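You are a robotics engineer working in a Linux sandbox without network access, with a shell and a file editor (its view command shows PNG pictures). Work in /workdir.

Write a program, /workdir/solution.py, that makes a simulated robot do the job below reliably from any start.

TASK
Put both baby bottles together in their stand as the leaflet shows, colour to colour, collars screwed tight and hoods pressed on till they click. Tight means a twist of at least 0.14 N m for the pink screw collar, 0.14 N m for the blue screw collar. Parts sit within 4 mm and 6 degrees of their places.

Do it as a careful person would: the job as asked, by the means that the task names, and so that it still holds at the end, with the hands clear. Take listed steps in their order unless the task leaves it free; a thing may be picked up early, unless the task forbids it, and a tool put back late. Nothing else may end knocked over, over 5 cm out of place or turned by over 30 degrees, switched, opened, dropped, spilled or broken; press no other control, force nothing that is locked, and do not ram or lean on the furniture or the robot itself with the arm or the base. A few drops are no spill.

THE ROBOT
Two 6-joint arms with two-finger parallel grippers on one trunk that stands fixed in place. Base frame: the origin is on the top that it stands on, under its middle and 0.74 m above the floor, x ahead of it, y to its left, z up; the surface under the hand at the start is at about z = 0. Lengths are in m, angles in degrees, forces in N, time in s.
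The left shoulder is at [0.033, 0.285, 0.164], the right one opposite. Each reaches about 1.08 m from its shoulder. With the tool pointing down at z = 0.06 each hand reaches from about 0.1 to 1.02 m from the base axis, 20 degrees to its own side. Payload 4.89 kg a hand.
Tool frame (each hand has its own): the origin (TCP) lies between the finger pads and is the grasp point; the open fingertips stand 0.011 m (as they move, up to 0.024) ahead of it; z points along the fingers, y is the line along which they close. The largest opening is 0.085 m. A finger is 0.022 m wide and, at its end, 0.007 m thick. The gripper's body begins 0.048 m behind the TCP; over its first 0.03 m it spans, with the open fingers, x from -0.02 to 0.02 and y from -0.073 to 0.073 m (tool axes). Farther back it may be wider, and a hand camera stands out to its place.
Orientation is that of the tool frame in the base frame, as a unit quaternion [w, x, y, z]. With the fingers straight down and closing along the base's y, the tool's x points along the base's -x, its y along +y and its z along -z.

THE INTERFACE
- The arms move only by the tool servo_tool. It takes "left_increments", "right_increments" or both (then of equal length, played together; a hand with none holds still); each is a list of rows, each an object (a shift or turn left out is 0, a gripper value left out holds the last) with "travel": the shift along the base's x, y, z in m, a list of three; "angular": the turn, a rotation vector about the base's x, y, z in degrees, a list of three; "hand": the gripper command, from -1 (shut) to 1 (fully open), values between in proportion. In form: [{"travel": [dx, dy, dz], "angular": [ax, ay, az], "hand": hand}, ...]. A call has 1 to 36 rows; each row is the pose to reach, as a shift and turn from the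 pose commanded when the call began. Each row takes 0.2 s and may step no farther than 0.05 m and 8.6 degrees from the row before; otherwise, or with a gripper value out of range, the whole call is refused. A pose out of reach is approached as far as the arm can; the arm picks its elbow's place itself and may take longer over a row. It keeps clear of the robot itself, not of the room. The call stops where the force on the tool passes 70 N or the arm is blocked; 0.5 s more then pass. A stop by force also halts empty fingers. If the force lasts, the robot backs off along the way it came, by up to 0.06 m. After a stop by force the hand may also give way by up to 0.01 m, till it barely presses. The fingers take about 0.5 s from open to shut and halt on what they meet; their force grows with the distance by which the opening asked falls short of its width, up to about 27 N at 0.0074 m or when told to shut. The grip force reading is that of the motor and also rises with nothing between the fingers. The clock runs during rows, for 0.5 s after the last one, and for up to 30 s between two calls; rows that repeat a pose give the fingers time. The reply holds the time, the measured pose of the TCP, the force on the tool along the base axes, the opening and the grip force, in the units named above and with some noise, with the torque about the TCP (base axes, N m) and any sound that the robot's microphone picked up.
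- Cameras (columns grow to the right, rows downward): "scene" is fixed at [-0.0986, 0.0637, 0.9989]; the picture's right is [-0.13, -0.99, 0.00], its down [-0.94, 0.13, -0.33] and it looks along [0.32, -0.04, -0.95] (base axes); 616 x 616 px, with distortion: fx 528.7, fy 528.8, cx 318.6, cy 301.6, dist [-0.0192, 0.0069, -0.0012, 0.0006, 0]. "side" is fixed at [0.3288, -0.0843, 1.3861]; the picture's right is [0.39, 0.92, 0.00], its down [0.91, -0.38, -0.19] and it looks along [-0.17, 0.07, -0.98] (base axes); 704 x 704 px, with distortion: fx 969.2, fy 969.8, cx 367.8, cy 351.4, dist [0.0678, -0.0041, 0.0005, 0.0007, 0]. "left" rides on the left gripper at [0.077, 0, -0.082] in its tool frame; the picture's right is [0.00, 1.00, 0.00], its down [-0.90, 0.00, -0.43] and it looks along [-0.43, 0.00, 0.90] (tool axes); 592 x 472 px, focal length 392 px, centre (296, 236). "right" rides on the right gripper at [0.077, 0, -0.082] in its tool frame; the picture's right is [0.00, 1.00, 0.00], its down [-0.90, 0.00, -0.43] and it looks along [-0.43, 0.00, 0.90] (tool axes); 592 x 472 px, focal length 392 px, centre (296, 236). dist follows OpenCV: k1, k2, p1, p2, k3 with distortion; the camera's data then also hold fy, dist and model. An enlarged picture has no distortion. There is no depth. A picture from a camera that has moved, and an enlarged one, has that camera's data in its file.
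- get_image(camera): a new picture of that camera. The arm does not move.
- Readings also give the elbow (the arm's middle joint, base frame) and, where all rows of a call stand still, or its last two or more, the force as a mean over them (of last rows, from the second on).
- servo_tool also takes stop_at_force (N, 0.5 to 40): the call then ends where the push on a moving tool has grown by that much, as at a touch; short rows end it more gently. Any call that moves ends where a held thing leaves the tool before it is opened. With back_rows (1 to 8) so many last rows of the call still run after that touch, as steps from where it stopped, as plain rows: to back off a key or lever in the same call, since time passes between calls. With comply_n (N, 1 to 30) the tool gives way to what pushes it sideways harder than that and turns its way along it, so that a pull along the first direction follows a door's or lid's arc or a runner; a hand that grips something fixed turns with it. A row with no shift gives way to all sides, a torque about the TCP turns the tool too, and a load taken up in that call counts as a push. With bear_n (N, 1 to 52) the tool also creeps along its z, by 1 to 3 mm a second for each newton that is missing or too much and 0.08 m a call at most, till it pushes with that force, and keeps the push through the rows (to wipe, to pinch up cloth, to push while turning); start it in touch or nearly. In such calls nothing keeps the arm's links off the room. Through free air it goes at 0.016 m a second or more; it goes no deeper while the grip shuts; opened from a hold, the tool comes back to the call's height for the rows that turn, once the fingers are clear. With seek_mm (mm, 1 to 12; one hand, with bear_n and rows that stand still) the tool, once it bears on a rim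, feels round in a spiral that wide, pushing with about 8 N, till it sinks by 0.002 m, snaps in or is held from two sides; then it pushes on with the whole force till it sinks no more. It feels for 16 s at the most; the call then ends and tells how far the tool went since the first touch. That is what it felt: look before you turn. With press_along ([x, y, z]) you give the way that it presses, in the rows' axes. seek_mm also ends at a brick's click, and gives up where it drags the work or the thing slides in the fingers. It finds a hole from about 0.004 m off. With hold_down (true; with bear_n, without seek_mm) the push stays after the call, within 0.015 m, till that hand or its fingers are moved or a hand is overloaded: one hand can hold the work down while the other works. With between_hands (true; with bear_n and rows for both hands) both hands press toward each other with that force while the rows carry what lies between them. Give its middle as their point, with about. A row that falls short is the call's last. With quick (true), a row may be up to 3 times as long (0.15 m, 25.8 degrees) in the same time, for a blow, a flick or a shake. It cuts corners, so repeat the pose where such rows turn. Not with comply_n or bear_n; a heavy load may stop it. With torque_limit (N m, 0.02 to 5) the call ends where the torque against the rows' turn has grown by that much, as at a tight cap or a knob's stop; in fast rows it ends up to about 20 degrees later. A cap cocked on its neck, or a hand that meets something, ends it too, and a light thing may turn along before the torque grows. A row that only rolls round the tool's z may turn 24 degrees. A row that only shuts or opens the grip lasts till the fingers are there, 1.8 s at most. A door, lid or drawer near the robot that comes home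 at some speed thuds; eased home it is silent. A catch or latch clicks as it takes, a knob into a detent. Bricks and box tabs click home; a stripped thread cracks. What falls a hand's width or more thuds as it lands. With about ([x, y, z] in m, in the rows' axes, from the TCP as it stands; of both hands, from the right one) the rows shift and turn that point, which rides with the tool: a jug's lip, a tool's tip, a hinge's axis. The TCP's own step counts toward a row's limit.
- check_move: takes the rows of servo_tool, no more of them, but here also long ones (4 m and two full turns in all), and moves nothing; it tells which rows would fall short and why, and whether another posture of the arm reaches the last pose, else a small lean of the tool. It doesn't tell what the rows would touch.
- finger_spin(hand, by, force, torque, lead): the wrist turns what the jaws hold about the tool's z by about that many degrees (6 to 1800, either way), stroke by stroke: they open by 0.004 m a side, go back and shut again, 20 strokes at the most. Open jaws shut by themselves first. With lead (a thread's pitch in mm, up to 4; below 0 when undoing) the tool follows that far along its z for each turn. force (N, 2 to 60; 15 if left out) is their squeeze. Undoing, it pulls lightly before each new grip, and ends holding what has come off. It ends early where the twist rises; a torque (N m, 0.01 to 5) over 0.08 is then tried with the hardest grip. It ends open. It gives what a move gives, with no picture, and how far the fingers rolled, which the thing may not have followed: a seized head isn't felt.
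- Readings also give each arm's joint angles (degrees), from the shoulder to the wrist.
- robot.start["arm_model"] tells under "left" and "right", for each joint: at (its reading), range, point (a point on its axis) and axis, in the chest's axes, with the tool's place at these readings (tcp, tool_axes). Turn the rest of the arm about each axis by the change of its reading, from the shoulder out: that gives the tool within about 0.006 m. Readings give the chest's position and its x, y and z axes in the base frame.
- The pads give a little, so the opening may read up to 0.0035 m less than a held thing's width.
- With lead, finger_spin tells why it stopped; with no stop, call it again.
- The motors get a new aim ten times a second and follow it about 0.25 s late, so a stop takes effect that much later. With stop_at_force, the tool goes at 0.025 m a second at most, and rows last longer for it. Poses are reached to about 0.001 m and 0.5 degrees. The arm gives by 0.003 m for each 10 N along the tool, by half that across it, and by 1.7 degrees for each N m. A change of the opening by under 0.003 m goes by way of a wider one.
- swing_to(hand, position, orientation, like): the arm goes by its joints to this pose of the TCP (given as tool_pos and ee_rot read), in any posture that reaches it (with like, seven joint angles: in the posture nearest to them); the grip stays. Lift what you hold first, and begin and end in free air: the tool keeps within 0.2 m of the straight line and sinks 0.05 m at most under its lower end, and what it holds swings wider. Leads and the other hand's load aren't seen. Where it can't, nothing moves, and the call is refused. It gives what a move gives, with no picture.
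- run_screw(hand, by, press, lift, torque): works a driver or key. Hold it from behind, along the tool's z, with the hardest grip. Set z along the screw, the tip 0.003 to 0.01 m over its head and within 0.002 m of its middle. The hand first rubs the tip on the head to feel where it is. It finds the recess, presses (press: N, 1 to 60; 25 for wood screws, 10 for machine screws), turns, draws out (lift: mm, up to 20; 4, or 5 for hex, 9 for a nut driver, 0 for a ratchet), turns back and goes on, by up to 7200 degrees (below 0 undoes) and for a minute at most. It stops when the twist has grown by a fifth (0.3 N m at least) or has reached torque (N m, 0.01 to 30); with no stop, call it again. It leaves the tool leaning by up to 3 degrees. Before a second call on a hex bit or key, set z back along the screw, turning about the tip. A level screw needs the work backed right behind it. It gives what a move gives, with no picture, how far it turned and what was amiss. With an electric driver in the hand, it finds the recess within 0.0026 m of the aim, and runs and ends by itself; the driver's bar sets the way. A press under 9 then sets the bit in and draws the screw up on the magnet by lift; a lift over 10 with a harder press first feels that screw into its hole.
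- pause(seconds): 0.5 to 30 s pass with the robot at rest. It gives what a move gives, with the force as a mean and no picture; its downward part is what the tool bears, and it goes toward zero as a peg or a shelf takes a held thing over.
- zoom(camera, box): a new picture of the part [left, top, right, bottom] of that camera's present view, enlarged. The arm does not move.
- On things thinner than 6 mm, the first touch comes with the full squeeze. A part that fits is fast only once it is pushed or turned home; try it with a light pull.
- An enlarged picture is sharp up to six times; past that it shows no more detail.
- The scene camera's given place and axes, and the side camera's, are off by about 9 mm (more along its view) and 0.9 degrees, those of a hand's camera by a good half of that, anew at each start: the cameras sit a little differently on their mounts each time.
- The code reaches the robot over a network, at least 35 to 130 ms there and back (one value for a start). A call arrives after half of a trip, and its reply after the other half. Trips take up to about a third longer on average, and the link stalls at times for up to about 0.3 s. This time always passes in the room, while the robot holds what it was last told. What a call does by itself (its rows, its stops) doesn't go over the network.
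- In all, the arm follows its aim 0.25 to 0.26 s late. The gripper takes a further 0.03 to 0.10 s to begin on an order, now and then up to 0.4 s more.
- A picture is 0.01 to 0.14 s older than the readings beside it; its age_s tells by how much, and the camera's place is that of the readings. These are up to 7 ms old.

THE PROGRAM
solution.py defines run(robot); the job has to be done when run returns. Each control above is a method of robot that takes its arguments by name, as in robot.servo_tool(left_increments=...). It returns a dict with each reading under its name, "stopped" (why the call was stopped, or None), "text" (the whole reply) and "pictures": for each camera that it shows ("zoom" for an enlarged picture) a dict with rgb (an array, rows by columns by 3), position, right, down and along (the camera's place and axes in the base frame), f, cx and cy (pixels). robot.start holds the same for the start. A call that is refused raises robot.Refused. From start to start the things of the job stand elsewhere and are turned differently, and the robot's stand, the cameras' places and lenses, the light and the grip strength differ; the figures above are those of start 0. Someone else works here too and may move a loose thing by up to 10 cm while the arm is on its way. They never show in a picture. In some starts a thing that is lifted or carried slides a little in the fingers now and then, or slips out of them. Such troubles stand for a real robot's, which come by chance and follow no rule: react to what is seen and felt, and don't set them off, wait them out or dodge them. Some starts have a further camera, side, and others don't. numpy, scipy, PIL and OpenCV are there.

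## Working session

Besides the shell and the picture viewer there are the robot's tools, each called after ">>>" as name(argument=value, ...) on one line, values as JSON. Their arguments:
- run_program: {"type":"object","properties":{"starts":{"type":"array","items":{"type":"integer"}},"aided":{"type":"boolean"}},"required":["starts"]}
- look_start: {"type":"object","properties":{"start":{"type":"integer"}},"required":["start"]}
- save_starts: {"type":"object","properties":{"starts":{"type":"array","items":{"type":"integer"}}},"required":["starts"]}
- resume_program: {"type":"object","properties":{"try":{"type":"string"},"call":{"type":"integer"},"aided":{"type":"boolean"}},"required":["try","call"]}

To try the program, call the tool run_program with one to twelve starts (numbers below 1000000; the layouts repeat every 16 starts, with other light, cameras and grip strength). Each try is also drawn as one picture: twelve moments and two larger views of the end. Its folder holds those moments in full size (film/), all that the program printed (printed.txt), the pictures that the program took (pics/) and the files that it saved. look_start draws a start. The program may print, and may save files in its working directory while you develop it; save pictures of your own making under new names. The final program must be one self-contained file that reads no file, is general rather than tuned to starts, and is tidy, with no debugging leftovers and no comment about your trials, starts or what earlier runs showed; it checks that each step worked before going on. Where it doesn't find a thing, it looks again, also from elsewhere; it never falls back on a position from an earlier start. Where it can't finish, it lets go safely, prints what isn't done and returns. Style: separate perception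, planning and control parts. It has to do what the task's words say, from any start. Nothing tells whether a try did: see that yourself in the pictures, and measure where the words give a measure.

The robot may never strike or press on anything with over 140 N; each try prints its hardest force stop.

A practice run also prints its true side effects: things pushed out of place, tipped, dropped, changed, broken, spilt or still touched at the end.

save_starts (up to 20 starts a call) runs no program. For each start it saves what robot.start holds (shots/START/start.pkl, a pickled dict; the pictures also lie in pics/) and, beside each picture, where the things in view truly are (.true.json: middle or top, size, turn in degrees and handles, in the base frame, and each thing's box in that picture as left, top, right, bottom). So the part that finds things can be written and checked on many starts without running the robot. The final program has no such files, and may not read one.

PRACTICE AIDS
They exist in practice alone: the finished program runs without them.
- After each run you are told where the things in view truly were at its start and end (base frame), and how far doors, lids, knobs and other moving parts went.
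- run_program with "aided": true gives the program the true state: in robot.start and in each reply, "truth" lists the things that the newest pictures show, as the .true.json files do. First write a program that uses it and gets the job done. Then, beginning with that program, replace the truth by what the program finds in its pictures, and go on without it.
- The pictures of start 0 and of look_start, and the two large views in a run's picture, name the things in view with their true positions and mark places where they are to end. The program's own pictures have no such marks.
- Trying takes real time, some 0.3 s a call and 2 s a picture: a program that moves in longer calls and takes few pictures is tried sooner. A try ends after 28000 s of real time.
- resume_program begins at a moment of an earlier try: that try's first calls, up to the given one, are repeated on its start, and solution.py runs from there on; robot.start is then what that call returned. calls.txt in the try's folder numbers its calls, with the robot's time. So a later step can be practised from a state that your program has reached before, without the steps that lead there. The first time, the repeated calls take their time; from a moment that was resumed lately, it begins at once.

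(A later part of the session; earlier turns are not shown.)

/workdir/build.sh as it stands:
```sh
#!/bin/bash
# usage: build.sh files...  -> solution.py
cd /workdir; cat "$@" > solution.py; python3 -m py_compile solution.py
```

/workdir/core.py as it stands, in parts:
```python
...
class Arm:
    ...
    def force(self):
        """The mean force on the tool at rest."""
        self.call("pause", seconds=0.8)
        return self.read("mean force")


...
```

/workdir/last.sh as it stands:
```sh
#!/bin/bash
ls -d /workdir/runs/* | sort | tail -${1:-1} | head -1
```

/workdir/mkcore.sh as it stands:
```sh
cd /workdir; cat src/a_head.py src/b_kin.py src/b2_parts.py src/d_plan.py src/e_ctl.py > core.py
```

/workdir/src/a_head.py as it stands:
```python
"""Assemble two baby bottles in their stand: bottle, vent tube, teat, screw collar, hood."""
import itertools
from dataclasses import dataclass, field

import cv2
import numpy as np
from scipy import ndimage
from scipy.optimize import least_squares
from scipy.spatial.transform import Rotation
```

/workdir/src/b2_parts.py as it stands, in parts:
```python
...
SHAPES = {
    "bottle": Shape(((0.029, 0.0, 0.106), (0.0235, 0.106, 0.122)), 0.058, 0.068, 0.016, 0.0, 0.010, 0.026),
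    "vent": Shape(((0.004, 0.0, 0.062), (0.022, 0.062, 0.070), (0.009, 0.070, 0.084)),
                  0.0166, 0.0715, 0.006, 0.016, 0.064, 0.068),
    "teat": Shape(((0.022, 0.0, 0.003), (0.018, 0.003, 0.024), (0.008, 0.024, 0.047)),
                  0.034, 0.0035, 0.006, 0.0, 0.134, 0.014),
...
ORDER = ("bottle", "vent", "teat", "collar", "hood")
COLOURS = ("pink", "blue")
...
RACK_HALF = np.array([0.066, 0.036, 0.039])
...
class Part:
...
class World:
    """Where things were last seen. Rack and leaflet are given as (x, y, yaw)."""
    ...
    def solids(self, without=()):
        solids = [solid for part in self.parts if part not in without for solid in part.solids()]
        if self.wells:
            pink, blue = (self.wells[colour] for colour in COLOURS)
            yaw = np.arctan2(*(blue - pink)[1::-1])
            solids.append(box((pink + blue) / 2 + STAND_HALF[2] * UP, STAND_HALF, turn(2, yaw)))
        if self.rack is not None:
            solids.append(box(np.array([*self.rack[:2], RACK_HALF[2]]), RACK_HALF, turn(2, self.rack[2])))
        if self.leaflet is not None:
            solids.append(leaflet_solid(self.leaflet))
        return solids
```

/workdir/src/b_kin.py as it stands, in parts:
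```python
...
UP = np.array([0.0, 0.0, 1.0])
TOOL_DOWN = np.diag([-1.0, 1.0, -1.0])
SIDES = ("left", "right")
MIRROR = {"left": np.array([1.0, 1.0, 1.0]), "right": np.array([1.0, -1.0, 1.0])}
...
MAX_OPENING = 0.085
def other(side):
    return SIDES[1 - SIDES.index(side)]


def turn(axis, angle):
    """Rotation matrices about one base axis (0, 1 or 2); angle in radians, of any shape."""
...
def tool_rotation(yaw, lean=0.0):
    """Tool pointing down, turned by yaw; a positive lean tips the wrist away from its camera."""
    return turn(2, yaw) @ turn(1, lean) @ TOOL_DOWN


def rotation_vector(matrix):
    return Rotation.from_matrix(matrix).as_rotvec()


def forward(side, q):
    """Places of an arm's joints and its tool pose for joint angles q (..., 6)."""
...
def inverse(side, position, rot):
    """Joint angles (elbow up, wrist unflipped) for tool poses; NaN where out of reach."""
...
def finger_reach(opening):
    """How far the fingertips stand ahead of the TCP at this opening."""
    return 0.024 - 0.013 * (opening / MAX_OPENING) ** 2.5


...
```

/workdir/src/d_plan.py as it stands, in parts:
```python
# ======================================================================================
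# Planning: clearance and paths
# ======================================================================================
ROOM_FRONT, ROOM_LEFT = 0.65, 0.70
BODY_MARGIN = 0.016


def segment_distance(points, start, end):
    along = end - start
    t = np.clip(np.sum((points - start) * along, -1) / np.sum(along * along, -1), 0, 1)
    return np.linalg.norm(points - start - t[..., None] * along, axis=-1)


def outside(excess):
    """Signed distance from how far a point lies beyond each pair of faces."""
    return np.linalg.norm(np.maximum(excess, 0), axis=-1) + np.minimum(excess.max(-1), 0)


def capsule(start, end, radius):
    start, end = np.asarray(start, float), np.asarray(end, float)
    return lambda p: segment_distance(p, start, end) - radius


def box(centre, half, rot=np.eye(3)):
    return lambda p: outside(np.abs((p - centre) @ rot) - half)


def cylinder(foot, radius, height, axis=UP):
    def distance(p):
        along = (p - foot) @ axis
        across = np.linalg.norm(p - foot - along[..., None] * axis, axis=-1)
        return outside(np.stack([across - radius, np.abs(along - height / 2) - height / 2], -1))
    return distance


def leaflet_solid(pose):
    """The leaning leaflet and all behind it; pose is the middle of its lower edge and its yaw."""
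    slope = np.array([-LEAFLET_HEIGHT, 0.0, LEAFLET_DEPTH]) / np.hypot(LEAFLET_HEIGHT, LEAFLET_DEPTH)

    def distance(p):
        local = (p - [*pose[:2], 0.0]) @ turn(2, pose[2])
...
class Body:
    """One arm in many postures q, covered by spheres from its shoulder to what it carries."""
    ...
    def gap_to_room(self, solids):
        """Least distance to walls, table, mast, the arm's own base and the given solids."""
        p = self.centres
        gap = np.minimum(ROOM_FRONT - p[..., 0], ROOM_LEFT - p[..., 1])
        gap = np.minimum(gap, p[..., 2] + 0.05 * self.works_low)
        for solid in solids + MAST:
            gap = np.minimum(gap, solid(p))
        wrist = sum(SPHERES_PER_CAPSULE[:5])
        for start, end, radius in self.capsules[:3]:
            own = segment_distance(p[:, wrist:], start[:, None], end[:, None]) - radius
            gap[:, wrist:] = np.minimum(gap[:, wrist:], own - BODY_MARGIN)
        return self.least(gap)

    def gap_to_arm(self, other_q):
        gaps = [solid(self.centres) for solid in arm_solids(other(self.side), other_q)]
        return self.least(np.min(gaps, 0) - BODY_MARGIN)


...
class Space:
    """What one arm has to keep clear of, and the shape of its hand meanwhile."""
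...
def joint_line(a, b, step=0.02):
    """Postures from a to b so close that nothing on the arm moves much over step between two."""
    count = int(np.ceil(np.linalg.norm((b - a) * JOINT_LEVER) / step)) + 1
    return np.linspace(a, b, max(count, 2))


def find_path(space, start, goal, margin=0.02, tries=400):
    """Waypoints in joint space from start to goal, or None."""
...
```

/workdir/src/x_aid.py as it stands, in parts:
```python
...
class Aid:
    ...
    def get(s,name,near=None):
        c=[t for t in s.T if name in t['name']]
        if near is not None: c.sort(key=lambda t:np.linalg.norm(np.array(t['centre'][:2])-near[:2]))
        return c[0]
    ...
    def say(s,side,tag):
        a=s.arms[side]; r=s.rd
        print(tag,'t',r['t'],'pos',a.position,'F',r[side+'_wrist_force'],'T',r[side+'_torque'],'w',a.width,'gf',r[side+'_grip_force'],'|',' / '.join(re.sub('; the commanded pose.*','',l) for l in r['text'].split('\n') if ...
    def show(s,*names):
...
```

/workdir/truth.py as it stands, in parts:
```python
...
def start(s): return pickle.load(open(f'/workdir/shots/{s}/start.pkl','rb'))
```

```bash
cd /workdir; df -h . | tail -1; python3 - <<'E'
s=open('src/d_plan.py').read()
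s=s.replace("""        gap = np.minimum(gap, p[..., 2] + 0.05 * self.works_low)
""","""        gap = np.minimum(gap, np.where(self.works_low & (p[..., 2] > self.radii + 0.0005), 1.0, p[..., 2]))
""")
s+='''# ======================================================================================
# Planning: grasps
# ======================================================================================
YAWS = np.radians(np.arange(-180, 180, 10))
LEANS = np.radians([0, 10, -10, 20, -20, 30, -30, 40, 50])
HOVER = 0.07
LEAST_GAP, GOOD_GAP = 0.003, 0.016
PARKS = [np.radians([pan, lift, elbow, lift + elbow, 90, pan])
         for pan, lift, elbow in ((-20, -15, 105), (10, -15, 90), (-80, -15, 75), (75, -25, 75))]


def upright_to(axis):
    """The least rotation that takes the vertical to this axis."""
    return Rotation.align_vectors([axis], [UP])[0].as_matrix()


@dataclass
class Grip:
    """Foot and axis of a held part, in the tool frame."""
    foot: np.ndarray
    axis: np.ndarray

    @classmethod
    def planned(cls, shape, lean):
        axis = tool_rotation(0.0, lean).T @ UP
        touch = shape.floor + shape.bite * np.cos(lean) + 0.011 * abs(np.sin(lean))
        return cls((finger_reach(shape.width) - shape.bite) * UP - touch * axis, axis)

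    def tool_pose(self, foot, yaw, axis=UP):
        """Where the tool is when the part stands at foot, for each turn about the part's axis."""
        rot = upright_to(axis) @ turn(2, yaw) @ upright_to(TOOL_DOWN @ self.axis).T @ TOOL_DOWN
        return foot - rot @ self.foot, rot

    def spheres(self, shape):
        rows = []
        for radius, bottom, top in shape.bulk:
            inset = min(0.6 * radius, (top - bottom) / 2)
            for height in np.linspace(bottom + inset, top - inset, 1 + round((top - bottom) / 0.025)):
                rows.append([*(self.foot + height * self.axis), 1.15 * radius])
        return np.array(rows)


@dataclass
class Move:
    """A straight stroke of one hand at a turn about a part's axis, and where the other arm waits."""
    side: str
    grip: Grip
    yaw: float
    way_out: np.ndarray
    park: np.ndarray
    merit: float


def open_width(shape):
    return min(MAX_OPENING, shape.width + 0.022)


def lift_height(shape):
    return max(HOVER, shape.rests and RACK_HALF[2] * 2 - shape.rests + 0.025)


def best_strokes(side, grip, foot, axis, ways, length, opening, solids, parks):
    """Moves that reach a part at foot along one of the ways, the clearest for each way and park."""
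    position, rot = grip.tool_pose(foot, YAWS, axis)
    moves = []
    for way in ways:
        way_out = np.broadcast_to(UP if way == "up" else -rot[:, :, 2], position.shape)
        q = inverse(side, position + np.linspace(0, length, 4)[:, None, None] * way_out, rot)
        body = Body(side, q, opening)
        room = body.gap_to_room(solids).min(0)
        if room.max() < LEAST_GAP:
            continue
        for rank, park in enumerate(parks):
            gap = np.minimum(room, body.gap_to_arm(park).min(0))
            comfort = 0.1 * np.minimum(gap, 0.04) - 0.0005 * np.abs(np.nan_to_num(q[0, :, 5]))
            merit = np.where(gap < LEAST_GAP, -np.inf, np.minimum(gap, GOOD_GAP) + comfort - 0.001 * min(rank, 1) - 0.0005 * rank)
            i = np.argmax(merit)
            if np.isfinite(merit[i]):
                moves.append(Move(side, grip, YAWS[i], way_out[i], park, merit[i]))
    return sorted(moves, key=lambda move: -move.merit)


def plan_placing(world, side, part, grip, colour, joints):
    shape = part.shape
    solids = world.solids([part] + world.stack(colour))
    seat = world.wells[colour] + shape.seat * UP
    return best_strokes(side, grip, seat, UP, ["up"], shape.engage + 0.03, open_width(shape), solids,
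                        [joints[other(side)]] + PARKS)


def plan_taking(world, part, colour, joints):
    """Ways to take a part so that the same grip can put it on its bottle, best first."""
    shape = part.shape
    solids = world.solids([part])
    ways = ["up"] if part.kind == "vent" else ["up", "back"]
    moves = []
    for side, lean in itertools.product(SIDES, LEANS):
        cost = 0.012 * lean ** 2 + 0.003 * abs(lean) + 0.002 * (part.foot[1] * MIRROR[side][1] < 0)
        if moves and max(move.merit for move in moves) > 1.25 * GOOD_GAP - cost:
            continue
        grip = Grip.planned(shape, lean)
        takes = best_strokes(side, grip, part.foot, part.axis, ways, lift_height(shape), open_width(shape), solids,
                             [joints[other(side)]] + PARKS)
        puts = takes and plan_placing(world, side, part, grip, colour, joints)
        for take in takes[:3] if puts else []:
            take.merit = min(take.merit, puts[0].merit) - cost
            moves.append(take)
    return sorted(moves, key=lambda move: -move.merit)


@dataclass
class Screwing:
    """One hand holds the bottle from the side; the other turns from yaw `start` down to `end`."""
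    holder: str
    position: np.ndarray
    rot: np.ndarray
    start: float
    end: float
    merit: float


SCREW_HEIGHT, SCREW_OPENING, HOLD_APPROACH = 0.144, 0.068, 0.06


def plan_screwing(world, colour):
    """Ways to hold a bottle while the other hand turns its collar, best first."""
    well = world.wells[colour]
    solids = world.solids(world.stack(colour))
    plans = []
    for holder in SIDES:
        q_turning = inverse(other(holder), well + SCREW_HEIGHT * UP, tool_rotation(YAWS))
        turning = Body(other(holder), q_turning, SCREW_OPENING)
        turning_room = turning.gap_to_room(solids)
        for lean, height in ((-60, 0.06), (-68, 0.07), (-50, 0.056), (80, 0.075), (88, 0.088), (72, 0.062)):
            rot = tool_rotation(YAWS, np.radians(lean))
            position = well + height * UP - 0.003 * rot[:, :, 2]
            q = inverse(holder, position - np.linspace(0, HOLD_APPROACH, 3)[:, None, None] * rot[:, :, 2], rot)
            room = Body(holder, q, 0.08).gap_to_room(solids).min(0)
            for i in np.nonzero(room > 2 * LEAST_GAP)[0]:
                gaps = np.minimum(turning_room, turning.gap_to_arm(q[0, i]) + 0.008)
                for steps in (12, 9, 6):
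                    window = (np.arange(len(YAWS))[:, None] + np.arange(steps + 1)) % len(YAWS)
                    smooth = np.all(np.abs(np.diff(q_turning[window, 5])) < 1, axis=1)
                    gap = np.where(smooth, gaps[window].min(1), -1)
                    j = np.argmax(np.minimum(gap, 0.03) + 0.1 * gaps[window].mean(1))
                    if gap[j] > 2 * LEAST_GAP:
                        merit = min(gap[j], room[i], GOOD_GAP) + 0.1 * min(room[i], 0.03) + 0.0004 * steps
                        plans.append(Screwing(holder, position[i], rot[i], YAWS[j] + np.radians(10 * steps), YAWS[j], merit))
    return sorted(plans, key=lambda plan: -plan.merit)


'''
open('src/d_plan.py','w').write(s)
s=open('src/b2_parts.py').read()
s=s.replace("""box(np.array([*self.rack[:2], RACK_HALF[2]]), RACK_HALF""","""box(np.array([*self.rack[:2], RACK_HALF[2] - 0.007]), RACK_HALF""")
open('src/b2_parts.py','w').write(s)
E
cat > src/e_ctl.py <<'E'
# ======================================================================================
# Control: one arm
# ======================================================================================
class Trouble(Exception):
    """A step did not work."""


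def hand_command(opening):
    return float(np.clip(2 * opening / MAX_OPENING - 1, -1, 1))


class Arm:
    """Moves one hand. Rows count from the commanded pose, so that pose is tracked as `aim`."""

    def __init__(self, robot, side, readings):
        self.robot, self.side, self.readings = robot, side, readings
        self.offset = np.zeros(3)
        self.aim, self.aim_rot = self.position, self.rot

    def read(self, name):
        return np.array(self.readings[f"{self.side}_{name}"], float)

    @property
    def position(self):
        return self.read("tool_pos") + self.offset

    @property
    def rot(self):
        return Rotation.from_quat(np.roll(self.read("ee_rot"), -1)).as_matrix()

    @property
    def joints(self):
        return np.radians(np.delete(self.read("joint angles"), 2))

    @property
    def width(self):
        return float(self.read("gripper_width"))

    def row(self, position, rot):
        return {"travel": (position - self.aim).tolist(),
                "angular": np.degrees(rotation_vector(rot @ self.aim_rot.T)).tolist()}

    def play(self, rows, **options):
        """Send rows and bring the aim up to date."""
        reply = self.robot.servo_tool(**{f"{self.side}_increments": rows}, **options)
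        self.readings.update(reply)
        travel, angular = (np.array(rows[-1].get(key, (0, 0, 0)), float) for key in ("travel", "angular"))
        aim = self.aim + travel
        aim_rot = Rotation.from_rotvec(angular, degrees=True).as_matrix() @ self.aim_rot
        if "on the row's line" in (reply["stopped"] or "") and np.linalg.norm(travel) > 0.002:
            aim = self.aim + travel * (self.position - self.aim) @ travel / (travel @ travel)
        if np.linalg.norm(aim - self.position) > 0.004 or "the measured one" in (reply["stopped"] or ""):
            aim = self.position
        elif np.linalg.norm(travel) > 0.01 and not reply["stopped"]:
            aim += 0.25 * (self.position - aim)
        if reply["stopped"] or np.linalg.norm(rotation_vector(aim_rot @ self.rot.T)) > 0.003:
            aim_rot = self.rot
        self.aim, self.aim_rot = aim, aim_rot
        return reply

    def follow(self, path):
        """Follow waypoints in joint space; True if the hand got to the last one."""
        fine = np.vstack([joint_line(a, b, 0.002) for a, b in zip(path, path[1:])])
        places = forward(self.side, fine)
        shift = np.linalg.norm(np.diff(places["tcp"], axis=0), axis=1)
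        swing = Rotation.from_matrix(places["rot"][1:] @ np.swapaxes(places["rot"][:-1], 1, 2)).magnitude()
        sweep = np.abs(np.diff(fine[:, :3], axis=0)).max(1)
        progress = np.cumsum([0, *np.maximum.reduce([shift / 0.035, swing / 0.12, sweep / 0.13])])
        marks = np.linspace(0, progress[-1], int(progress[-1]) + 2)[1:]
        chosen = np.minimum(np.searchsorted(progress, marks), len(fine) - 1)
        for leg in np.array_split(chosen, int(np.ceil(len(chosen) / 24))):
            rows = [self.row(places["tcp"][i], places["rot"][i]) for i in leg]
            if self.play(rows + rows[-1:])["stopped"] or np.linalg.norm(self.position - places["tcp"][leg[-1]]) > 0.006:
                return False
        return True

    def line(self, position, rot=None, step=0.02, **options):
        """Go straight to a pose; the reply tells whether something stopped the hand."""
        goal = self.row(position, self.aim_rot if rot is None else rot)
        travel, angular = np.array(goal["travel"]), np.array(goal["angular"])
        count = int(min(34, max(np.linalg.norm(travel) / step, np.linalg.norm(angular) / 7.0) + 1))
        rows = [{"travel": (travel * t).tolist(), "angular": (angular * t).tolist()}
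                for t in np.arange(1, count + 1) / count]
        return self.play(rows + rows[-1:], **options)

    def fingers(self, opening):
        return self.play([{"hand": hand_command(opening)}] * 2)

    def rest(self, seconds=0.6):
        """Stand still, so that the readings hold a mean force."""
        self.readings.update(self.robot.pause(seconds=seconds))
        return self.read("mean force")


E
cat > src/f_job.py <<'E'
# ======================================================================================
# Control: the job
# ======================================================================================
TIGHT = 0.3
THREAD_PITCH = 0.004


class Job:
    def __init__(self, robot):
        self.readings = dict(robot.start)
        self.arms = {side: Arm(robot, side, self.readings) for side in SIDES}
        self.world = World()
        self.eyes = Eyes(robot, self.arms, self.world)
        self.loads = {}

    @property
    def joints(self):
        return {side: arm.joints for side, arm in self.arms.items()}

    # ---- getting about

    def travel(self, side, goal, without=()):
        """Bring an arm to a posture by a clear path."""
        arm = self.arms[side]
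        for margin in (0.025, 0.012, 0.006):
            if np.abs(goal - arm.joints).max() < 0.003:
                return
            part, load = self.loads.get(side, (None, None))
            space = Space(side, self.world.solids([part, *without]), self.arms[other(side)].joints, arm.width, load)
            path = find_path(space, arm.joints, goal, margin) if np.all(np.isfinite(goal)) else None
            if path and arm.follow(path):
                return
            if path and self.readings["stopped"]:
                raise Trouble(f"the {side} arm was stopped on its way: {self.readings['stopped']}")
        raise Trouble(f"no clear path for the {side} arm")

    def go(self, side, position, rot, without=()):
        self.travel(side, inverse(side, position, rot), without)

    def make_room(self, side, park):
        """Have the other arm wait where a move of this one needs it."""
        try:
            self.travel(other(side), park)
        except Trouble:
            if self.readings["stopped"]:
                raise
            self.travel(side, PARKS[0])
            self.travel(other(side), park)

    # ---- looking round

    def survey(self):
        for arm in self.arms.values():
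            arm.line(np.array([*arm.aim[:2], 0.37]), step=0.035)
        for side in SIDES:
            self.travel(side, PARKS[0])
        for side in SIDES:
            m = MIRROR[side]
            for x, y, yaw, lean in ((0.30, 0.12, 0, 10), (0.14, 0.16, 110, 10)):
                self.go(side, np.array([x, y, 0.33]) * m, tool_rotation(np.radians(yaw) * m[1], np.radians(lean)))
                self.eyes.survey(side)
            middle = np.mean(list(self.world.wells.values()), 0)
            for yaw in (80, -100):
                self.go(side, middle + [0.02, 0, 0.17], tool_rotation(np.radians(yaw) * m[1]))
                self.eyes.survey(side)
            self.travel(side, PARKS[0])

    # ---- one part

    def take(self, part, colour):
        """Grasp a part and lift it; returns the side that holds it and the grip."""
        shape = part.shape
        for _ in range(4):
            moves = plan_taking(self.world, part, colour, self.joints)
            if not moves:
                raise Trouble(f"no way to grasp the {part.name}")
            move = moves[0]
            arm = self.arms[move.side]
            print("take", part.name, part.foot, move.side, np.degrees(move.yaw), move.grip.axis, move.way_out, move.merit)
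            self.make_room(move.side, move.park)
            arm.fingers(open_width(shape))
            position, rot = move.grip.tool_pose(part.foot, move.yaw, part.axis)
            self.go(move.side, position + HOVER * move.way_out, rot)
            before = part.foot.copy()
            self.eyes.locate(move.side, part)
            if np.linalg.norm(part.foot - before) < 0.008:
                break
        else:
            raise Trouble(f"the {part.name} does not stay in place")
        position, rot = move.grip.tool_pose(part.foot, move.yaw, part.axis)
        arm.line(position + 0.045 * move.way_out, rot)
        if arm.line(position, rot, step=0.005, stop_at_force=5)["stopped"]:
            arm.line(position + HOVER * move.way_out)
            raise Trouble(f"the fingers met something on their way to the {part.name}")
        arm.fingers(0.0)
        if abs(arm.width - shape.width) > 0.004:
            width = arm.width
            arm.fingers(open_width(shape))
            arm.line(position + HOVER * move.way_out)
            raise Trouble(f"the fingers closed to {width:.3f} m on the {part.name}")
        self.loads[move.side] = part, move.grip.spheres(shape)
        arm.line(position + 0.01 * UP)
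        arm.line(position + 0.01 * UP + lift_height(shape) * move.way_out)
        self.check_held(arm, part)
        return move.side, self.eyes.in_hand(move.side, part, move.grip)

    def check_held(self, arm, part):
        if abs(arm.width - part.shape.width) > 0.006:
            raise Trouble(f"the {part.name} slipped out of the fingers")

    def put(self, side, part, grip, colour):
        arm, shape = self.arms[side], part.shape
        moves = plan_placing(self.world, side, part, grip, colour, self.joints)
        if not moves:
            raise Trouble(f"no way to put the {part.name} on")
        move = moves[0]
        self.make_room(side, move.park)
        above = (shape.engage + 0.035) * UP
        position, rot = grip.tool_pose(self.world.wells[colour] + shape.seat * UP, move.yaw)
        self.go(side, position + above, rot)
        self.check_held(arm, part)
        grip = self.eyes.in_hand(side, part, grip)
        centre = self.eyes.target(side, colour)
        position, rot = grip.tool_pose(centre + shape.seat * UP, move.yaw)
        arm.line(position + (shape.engage + 0.01) * UP, rot)
        reply = arm.line(position - 0.006 * UP, rot, step=0.004, stop_at_force=4)
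        print("put", part.name, "off by", arm.position - position, reply.get("heard"), reply["stopped"])
        self.check_held(arm, part)
        if arm.position[2] - position[2] > 0.003:
            raise Trouble(f"the {part.name} did not go home")
        arm.fingers(open_width(shape))
        del self.loads[side]
        part.foot, part.axis, part.well = centre + shape.seat * UP, UP.copy(), colour
        arm.line(arm.aim + HOVER * UP)
        self.eyes.locate(side, part)

    def fit(self, kind, colour):
        loose = [p for p in self.world.parts if p.kind == kind and p.well is None and p.colour not in set(COLOURS) - {colour}]
        part = max(loose, key=lambda p: -np.linalg.norm(p.foot - self.world.wells[colour]))
        side, grip = self.take(part, colour)
        self.put(side, part, grip, colour)

    # ---- screwing

    def tighten(self, colour):
        plans = plan_screwing(self.world, colour)
        if not plans:
            raise Trouble(f"no way to hold the {colour} bottle")
        plan = plans[0]
        print("screw", colour, plan.holder, plan.position, plan.rot[:, 2], np.degrees([plan.start, plan.end]), plan.merit)
        holder, turner = self.arms[plan.holder], self.arms[other(plan.holder)]
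        stack = self.world.stack(colour)
        at = self.world.wells[colour] + SCREW_HEIGHT * UP
        self.make_room(holder.side, PARKS[0])
        holder.fingers(0.08)
        self.go(holder.side, plan.position - HOLD_APPROACH * plan.rot[:, 2], plan.rot)
        self.eyes.target(holder.side, colour)
        holder.line(plan.position, step=0.005, stop_at_force=5)
        holder.fingers(0.0)
        print("hold", holder.width, holder.rest())
        turner.fingers(0.076)
        self.go(turner.side, at + HOVER * UP, tool_rotation(plan.start))
        self.eyes.locate(turner.side, stack[-1])
        at = np.array([*stack[-1].foot[:2], SCREW_HEIGHT])
        turner.line(at, step=0.005, stop_at_force=5)
        turned = 0.0
        while turned < 8 * np.pi:
            turner.fingers(0.0)
            angle, stopped = self.roll(turner, plan.start - plan.end, 10, 0.12)
            turned += angle
            print("stroke", np.degrees(turned), turner.read("torque"), turner.read("wrist_force"), stopped)
            if stopped:
                for _ in range(8):
                    twist = self.twist(turner)
                    print("   twist", twist)
                    if twist > TIGHT or angle > plan.start - plan.end + 0.05:
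                        break
                    angle += self.roll(turner, np.radians(4), 2, None)[0]
                if twist > TIGHT:
                    break
            turner.fingers(SCREW_OPENING)
            self.roll(turner, -angle, 22, None, at)
        turner.fingers(0.076)
        turner.line(at + HOVER * UP)
        self.eyes.locate(turner.side, stack[-1])
        self.travel(turner.side, PARKS[1])
        holder.fingers(0.08)
        holder.line(plan.position - HOLD_APPROACH * plan.rot[:, 2])

    def twist(self, arm):
        values = [arm.read("torque")[2]]
        for _ in range(2):
            arm.rest(0.5)
            values.append(arm.read("torque")[2])
        print("   ", values)
        return np.mean(values)

    def roll(self, arm, angle, degrees_per_row, limit, to=None):
        """Turn the tool clockwise, following the thread down or going to a given place."""
        travel = -THREAD_PITCH * angle / (2 * np.pi) * UP if to is None else to - arm.aim
        count = int(abs(np.degrees(angle)) / degrees_per_row) + 1
        before = arm.rot
        rows = [{"travel": (travel * t).tolist(), "angular": [0.0, 0.0, -np.degrees(angle) * t]}
                for t in np.arange(1, count + 1) / count]
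        reply = arm.play(rows, **({"torque_limit": limit} if limit else {}))
        return -rotation_vector(arm.rot @ before.T)[2], reply["stopped"]

    def run(self):
        self.survey()
        for kind in ORDER:
            for colour in COLOURS:
                self.fit(kind, colour)
            if kind == "collar":
                for colour in COLOURS:
                    self.tighten(colour)
        for side in SIDES:
            self.travel(side, PARKS[0])


E
cat > src/z_dev.py <<'E'
import builtins,pickle,re,traceback,time as _time
np.set_printoptions(precision=4,suppress=True,linewidth=200)
_log=open('log.txt','w')
_now=[0.0]
def print(*a): builtins.print(f'{_now[0]:6.1f}',*a,file=_log,flush=True)
def _kind(n): return next((v for a,v in {'baby':'bottle','vent':'vent','teat':'teat','collar':'collar','hood':'hood'}.items() if a in n),None)
class Spy:
    """dev: records calls, notes things that jump"""
    def __init__(s,robot): s.r=robot; s.start=robot.start; s.pics=[]; s.truth=list(robot.start.get('truth',[])); s.rd=dict(robot.start); s.n=0; s.tag=None
    def __getattr__(s,name):
        if name=='Refused': return s.r.Refused
        f=getattr(s.r,name)
        def g(**k):
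            r=f(**k); s.n+=1
            if 't' in r: _now[0]=r['t']; s.rd.update(r)
            extra=[l for l in r['text'].split('\n') if not l.startswith(('left_','right_','chest','t:','left joints','right joints'))]
            if name in('servo_tool','pause') and any(extra) and not all('as much as was asked' in l for l in extra): print('  #',s.n,' / '.join(extra)[:230])
            if 'truth' in r:
                s.merge(r['truth'])
            if r['pictures']:
                s.pics.append(dict(n=s.n,tag=s.tag,cam=k.get('camera'),meta={c:{a:b for a,b in p.items() if a!='rgb'} for c,p in r['pictures'].items()},truth=[dict(t) for t in s.truth],rd={a:b for a,b in s.rd.items() if a.startswith(('left_','right_'))}))
                pickle.dump(s.pics,open('pics.pkl','wb'))
            return r
        return g
    def merge(s,T):
        free=list(range(len(s.truth)))
        pairs=sorted((np.linalg.norm(np.subtract(t['centre'],s.truth[i]['centre'])),j,i) for j,t in enumerate(T) for i in free if s.truth[i]['name']==t['name'])
        done=set()
        for d,j,i in pairs:
            if j in done or i not in free: continue
            t=T[j]
            twins=sum(o['name']==t['name'] for o in s.truth)
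            if d>0.03 and twins<2 and _kind(t['name']) in('vent','teat'): continue
            near=min(np.linalg.norm(np.subtract(s.truth[i]['centre'],s.rd[h+'_tool_pos'])) for h in SIDES); near2=min(np.linalg.norm(np.subtract(t['centre'],s.rd[h+'_tool_pos'])) for h in SIDES)
            if d>0.004 and near2>0.075: print('  JUMP',s.n,t['name'],s.truth[i]['centre'],'->',t['centre'],'tilt',t['tilt'],'hand dist %.2f'%near)
            s.truth[i]=t; done.add(j); free.remove(i)
        s.truth+= [t for j,t in enumerate(T) if j not in done]
def run(robot):
    spy=Spy(robot); t0=_time.time()
    try: Job(spy).run()
    except Exception as e:
        print('FAILED',traceback.format_exc()[-600:]); builtins.print('FAILED',repr(e)[:200])
        for c in ('scene','side','left','right'):
            try: spy.tag='fail'; spy.get_image(camera=c)
            except Exception: pass
    print('real',_time.time()-t0,'cpu',_time.process_time())
E
cat > src/c_aided.py <<'E'
class Eyes:
    def __init__(s,robot,arms,world): s.r,s.arms,s.W=robot,arms,world; s.last=None
    def shoot(s,side,tag):
        key=(side,tuple(s.arms[side].position),s.arms[side].width)
        if key!=s.last: s.r.tag=tag; s.r.get_image(camera=side)
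        s.last=key
    def sync(s):
        W=s.W
        for t in s.r.truth:
            n=t['name']; c=np.array(t['centre'],float); y=np.radians(t['yaw'])
            if n=='bottle stand':
                d=np.array([np.cos(y),np.sin(y),0])*0.058; c[2]=0; W.wells={'pink':c-d,'blue':c+d}
            elif n=='leaflet':
                y+=np.pi/2; W.leaflet=np.array([c[0]-0.0965*np.cos(y),c[1]-0.0965*np.sin(y),y])
            elif n=='draining rack': W.rack=np.array([c[0],c[1],y])
        ts=[(i,t) for i,t in enumerate(s.r.truth) if _kind(t['name'])]
        for i,t in ts:
            k=_kind(t['name']); foot=np.array(t['centre'])-SHAPES[k].height/2*UP
            p=next((p for p in W.parts if p.i==i),None)
            if p is None: p=Part(k,t['name'].split()[0] if k!='teat' else 'yellow',foot); p.i=i; W.parts.append(p)
            p.foot=foot; p.tilt=t['tilt']
    def survey(s,side): s.shoot(side,'survey'); s.sync()
    def locate(s,side,part):
        s.shoot(side,('locate',part.name,part.well)); s.sync(); print('   located',part.name,part.foot,part.tilt)
    def in_hand(s,side,part,grip):
        s.shoot(side,('hand',part.name,grip.foot,grip.axis)); s.sync(); a=s.arms[side]
        c=a.rot.T@(part.foot+part.shape.height/2*UP-a.position); foot=c-grip.axis*part.shape.height/2
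        print('   in hand',part.name,np.round((foot-grip.foot)*1000,1),'tilt',part.tilt,'w',a.width)
        return Grip(foot,grip.axis)
    def target(s,side,colour):
        s.shoot(side,('target',colour)); s.sync(); st=s.W.stack(colour)
        return np.array([*st[-1].foot[:2],0]) if st else s.W.wells[colour]


E
./build.sh src/a_head.py src/b_kin.py src/b2_parts.py src/c_aided.py src/d_plan.py src/e_ctl.py src/f_job.py src/z_dev.py
```

```text
/dev/vda        252G  1.7G   80G   3% /
```

>>> run_program(starts=[1], aided=true)

```text
start 1: the program ran to its end; ended at 209 s after 125 calls; force stops 0; side effects: feed teat pink is still touched; picture: runs/015_start1/film.png
truly, at the start (base frame, m): bottle stand middle [0.158, -0.066, 0.018], turned -119.0 degrees; pink baby bottle middle [0.238, -0.247, 0.061], turned -64.0 degrees; green vent tube middle [0.298, 0.287, 0.058], turned -78.0 degrees; bottle teat middle [0.079, 0.304, 0.024], turned -76.0 degrees; blue baby bottle middle [0.2, 0.15, 0.061], turned -61.0 degrees; green vent tube middle [0.313, 0.212, 0.058], turned -78.0 degrees; bottle teat middle [0.151, 0.278, 0.024], turned -66.0 degrees; pink screw collar middle [0.106, 0.176, 0.013], turned -78.0 degrees; pink bottle hood middle [0.041, -0.246, 0.026], turned -80.0 degrees; blue screw collar middle [0.006, -0.125, 0.013], turned -117.0 degrees; blue bottle hood middle [0.211, -0.372, 0.026], turned -114.0 degrees; draining rack middle [0.305, 0.249, 0.039], turned -78.0 degrees; leaflet middle [0.438, -0.068, 0.133], turned -79.0 degrees
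truly, at the end (base frame, m): bottle stand middle [0.158, -0.066, 0.018], turned -119.0 degrees; pink baby bottle middle [0.187, -0.016, 0.071], turned -64.0 degrees; green vent tube middle [0.13, -0.117, 0.106], turned -148.0 degrees; bottle teat middle [0.13, -0.118, 0.168], turned 107.0 degrees; blue baby bottle middle [0.131, -0.117, 0.071], turned -71.0 degrees; bottle teat middle [0.186, -0.016, 0.158], turned 102.0 degrees; pink screw collar middle [0.106, 0.176, 0.013], turned -78.0 degrees; pink bottle hood middle [0.041, -0.246, 0.026], turned -80.0 degrees; blue screw collar middle [0.006, -0.125, 0.013], turned -117.0 degrees; blue bottle hood middle [0.211, -0.372, 0.026], turned -114.0 degrees; leaflet middle [0.438, -0.068, 0.133], turned -79.0 degrees; draining rack middle [0.305, 0.249, 0.039], turned -78.0 degrees
FAILED Trouble('the yellow teat did not go home')
```

```bash
cd /workdir; d=$(./last.sh); cut -c1-190 $d/log.txt | sed 's/np.float64//g; s/stopped in row.*asked.*/STOP/'
```

```text
   1.2   # 1 head pan, tilt: [-1.3, 68.8]
   2.2   # 2 head pan, tilt: [-1.3, 68.8]
   4.3   # 3 head pan, tilt: [-1.3, 68.8]
   6.5   # 4 head pan, tilt: [-1.3, 68.8]
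   9.5   # 5 head pan, tilt: [-1.3, 68.8]
  13.8   # 7 head pan, tilt: [-1.3, 68.8]
  16.4   # 9 head pan, tilt: [-1.3, 68.8]
  20.1   # 11 head pan, tilt: [-1.3, 68.8]
  23.4   # 12 head pan, tilt: [-1.3, 68.8]
  28.6   # 14 head pan, tilt: [-1.3, 68.8]
  31.6   # 15 head pan, tilt: [-1.3, 68.8]
  35.8   # 17 head pan, tilt: [-1.3, 68.8]
  37.9   # 19 head pan, tilt: [-1.3, 68.8]
  41.5   # 21 head pan, tilt: [-1.3, 68.8]
  44.9   # 22 head pan, tilt: [-1.3, 68.8]
  48.7   # 24 head pan, tilt: [-1.3, 68.8]
  48.7 take pink bottle [ 0.238 -0.247  0.   ] right 50.0 [ 0.  0. -1.] [0. 0. 1.] 0.019664118604200188
  50.9   # 25 head pan, tilt: [-1.3, 68.8]
  53.6   # 26 head pan, tilt: [-1.3, 68.8]
  53.6    located pink bottle [ 0.238 -0.247  0.   ] 0
  54.9   # 28 head pan, tilt: [-1.3, 68.8]
  57.4   # 29 head pan, tilt: [-1.3, 68.8]
  59.1   # 30 head pan, tilt: [-1.3, 68.8]
  60.1   # 31 head pan, tilt: [-1.3, 68.8]
  61.6   # 32 head pan, tilt: [-1.3, 68.8]
  61.6    in hand pink bottle [-0.7  0.3  0.2] tilt 0 w 0.0575
  64.3   # 34 head pan, tilt: [-1.3, 68.8]
  64.3    in hand pink bottle [-0.   0.1 -0.1] tilt 1 w 0.0575
  65.5   # 36 head pan, tilt: [-1.3, 68.8]
  68.4   # 37 head pan, tilt: [-1.3, 68.8] / STOP
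  68.4 put pink bottle off by [ 0.0013 -0.0002  0.0004] None STOP
  69.5   # 38 head pan, tilt: [-1.3, 68.8]
  71.1   # 39 head pan, tilt: [-1.3, 68.8]
  71.1    located pink bottle [ 0.187 -0.016  0.01 ] 0
  71.1 take blue bottle [0.2  0.15 0.  ] left -70.0 [ 0.  0. -1.] [0. 0. 1.] 0.017897445079753938
  73.4   # 41 head pan, tilt: [-1.3, 68.8]
  76.8   # 42 head pan, tilt: [-1.3, 68.8]
  76.8    located blue bottle [0.2  0.15 0.  ] 0
  78.0   # 44 head pan, tilt: [-1.3, 68.8]
  80.8   # 45 head pan, tilt: [-1.3, 68.8]
  82.5   # 46 head pan, tilt: [-1.3, 68.8]
  83.5   # 47 head pan, tilt: [-1.3, 68.8]
  85.0   # 48 head pan, tilt: [-1.3, 68.8]
  85.0    in hand blue bottle [ 0.5 -0.   0.9] tilt 0 w 0.0571
  88.3   # 50 head pan, tilt: [-1.3, 68.8]
  92.8   # 51 head pan, tilt: [-1.3, 68.8]
  92.8    in hand blue bottle [-0.1  0.7 -0.4] tilt 1 w 0.0571
  94.1   # 53 head pan, tilt: [-1.3, 68.8]
  96.9   # 54 head pan, tilt: [-1.3, 68.8] / STOP
  96.9 put blue bottle off by [ 0.0007 -0.0005  0.0004] None STOP
  98.0   # 55 head pan, tilt: [-1.3, 68.8]
  99.6   # 56 head pan, tilt: [-1.3, 68.8]
  99.6    located blue bottle [ 0.131 -0.117  0.01 ] 0
  99.6 take green vent [0.313 0.212 0.016] left -20.0 [ 0.  0. -1.] [0. 0. 1.] 0.017717513796966483
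 101.4   # 58 head pan, tilt: [-1.3, 68.8]
 105.1   # 59 head pan, tilt: [-1.3, 68.8]
 105.1    located green vent [0.313 0.212 0.016] 0
 106.3   # 61 head pan, tilt: [-1.3, 68.8]
 109.0   # 62 head pan, tilt: [-1.3, 68.8]
 110.2   # 63 head pan, tilt: [-1.3, 68.8]
 111.2   # 64 head pan, tilt: [-1.3, 68.8]
 112.9   # 65 head pan, tilt: [-1.3, 68.8]
 112.9    in hand green vent [0.1 0.3 0.5] tilt 0 w 0.0167
 115.5   # 67 head pan, tilt: [-1.3, 68.8]
 115.5    in hand green vent [-0.2  0.1  0.1] tilt 1 w 0.0167
 116.7   # 69 head pan, tilt: [-1.3, 68.8]
 121.7   # 70 head pan, tilt: [-1.3, 68.8] / STOP
 121.7 put green vent off by [-0.0003 -0.0011 -0.0002] None STOP
 122.9   # 71 head pan, tilt: [-1.3, 68.8]
 124.5   # 72 head pan, tilt: [-1.3, 68.8]
 124.5    located green vent [ 0.186 -0.017  0.064] 0
 124.5 take green vent [0.298 0.287 0.016] left 0.0 [ 0.  0. -1.] [0. 0. 1.] 0.017756646430648858
 126.1   # 74 head pan, tilt: [-1.3, 68.8]
 129.1   # 75 head pan, tilt: [-1.3, 68.8]
 129.1    located green vent [0.298 0.287 0.016] 0
 130.3   # 77 head pan, tilt: [-1.3, 68.8]
 133.1   # 78 head pan, tilt: [-1.3, 68.8]
 134.4   # 79 head pan, tilt: [-1.3, 68.8]
 135.4   # 80 head pan, tilt: [-1.3, 68.8]
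 137.2   # 81 head pan, tilt: [-1.3, 68.8]
 137.2    in hand green vent [ 0.5 -0.1  0.2] tilt 0 w 0.0164
 140.9   # 83 head pan, tilt: [-1.3, 68.8]
 140.9    in hand green vent [-0.   1.   0.2] tilt 0 w 0.0164
 142.2   # 85 head pan, tilt: [-1.3, 68.8]
 147.2   # 86 head pan, tilt: [-1.3, 68.8] / STOP
 147.2 put green vent off by [-0.0005  0.0005  0.0002] None STOP
 148.4   # 87 head pan, tilt: [-1.3, 68.8]
 149.9   # 88 head pan, tilt: [-1.3, 68.8]
 149.9    located green vent [ 0.13  -0.117  0.064] 0
 149.9 take yellow teat [0.151  0.278  0.0005] left 130.0 [-0.342   0.     -0.9397] [0. 0. 1.] 0.014953279934010483
 152.8   # 90 head pan, tilt: [-1.3, 68.8]
 156.5   # 91 head pan, tilt: [-1.3, 68.8]
 160.3   # 92 head pan, tilt: [-1.3, 68.8]
 160.3    located yellow teat [0.151  0.278  0.0005] 0
 161.6   # 94 head pan, tilt: [-1.3, 68.8]
 164.1   # 95 head pan, tilt: [-1.3, 68.8]
 165.3   # 96 head pan, tilt: [-1.3, 68.8]
 166.2   # 97 head pan, tilt: [-1.3, 68.8]
 167.8   # 98 head pan, tilt: [-1.3, 68.8]
 167.8    in hand yellow teat [-1.5  0.3 -0.2] tilt 2 w 0.0347
 172.0   # 100 head pan, tilt: [-1.3, 68.8]
 175.6   # 101 head pan, tilt: [-1.3, 68.8]
 175.6    in hand yellow teat [ 0.7 -0.2  0.7] tilt 2 w 0.0347
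 176.8   # 103 head pan, tilt: [-1.3, 68.8]
 179.1   # 104 head pan, tilt: [-1.3, 68.8] / STOP
 179.1 put yellow teat off by [ 0.0002  0.0005 -0.0003] None STOP
 180.3   # 105 head pan, tilt: [-1.3, 68.8]
 181.8   # 106 head pan, tilt: [-1.3, 68.8]
 181.8    located yellow teat [ 0.186  -0.016   0.1345] 0
 181.8 take yellow teat [0.079  0.304  0.0005] left 90.0 [-0.5    0.    -0.866] [-0.    -0.5    0.866] 0.011890646598909501
 184.4   # 108 head pan, tilt: [-1.3, 68.8]
 189.9   # 109 head pan, tilt: [-1.3, 68.8]
 189.9    located yellow teat [0.079  0.304  0.0005] 0
 191.1   # 111 head pan, tilt: [-1.3, 68.8]
 193.9   # 112 head pan, tilt: [-1.3, 68.8]
 195.5   # 113 head pan, tilt: [-1.3, 68.8]
 196.5   # 114 head pan, tilt: [-1.3, 68.8]
 198.1   # 115 head pan, tilt: [-1.3, 68.8]
 198.1    in hand yellow teat [-0.7 -0.9 -0.1] tilt 2 w 0.035
 202.2   # 117 head pan, tilt: [-1.3, 68.8]
 205.8   # 118 head pan, tilt: [-1.3, 68.8]
 205.8    in hand yellow teat [0.3 0.2 0.7] tilt 2 w 0.0345
 207.0   # 120 head pan, tilt: [-1.3, 68.8]
 208.7   # 121 head pan, tilt: [-1.3, 68.8] / STOP
 208.7 put yellow teat off by [-0.0011 -0.0012  0.0101] None STOP
 208.7 FAILED Traceback (most recent call last):
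  File "solution.py", line 927, in run
    try: Job(spy).run()
         ~~~~~~~~~~~~^^
  File "solution.py", line 880, in run
    self.fit(kind, colour)
    ~~~~~~~~^^^^^^^^^^^^^^
  File "solution.py", line 809, in fit
    self.put(side, part, grip, colour)
    ~~~~~~~~^^^^^^^^^^^^^^^^^^^^^^^^^^
  File "solution.py", line 798, in put
    raise Trouble(f"the {part.name} did not go home")
<run_path>.Trouble: the yellow teat did not go home

 208.7 real 241.9183304309845 cpu 9.656496744
```

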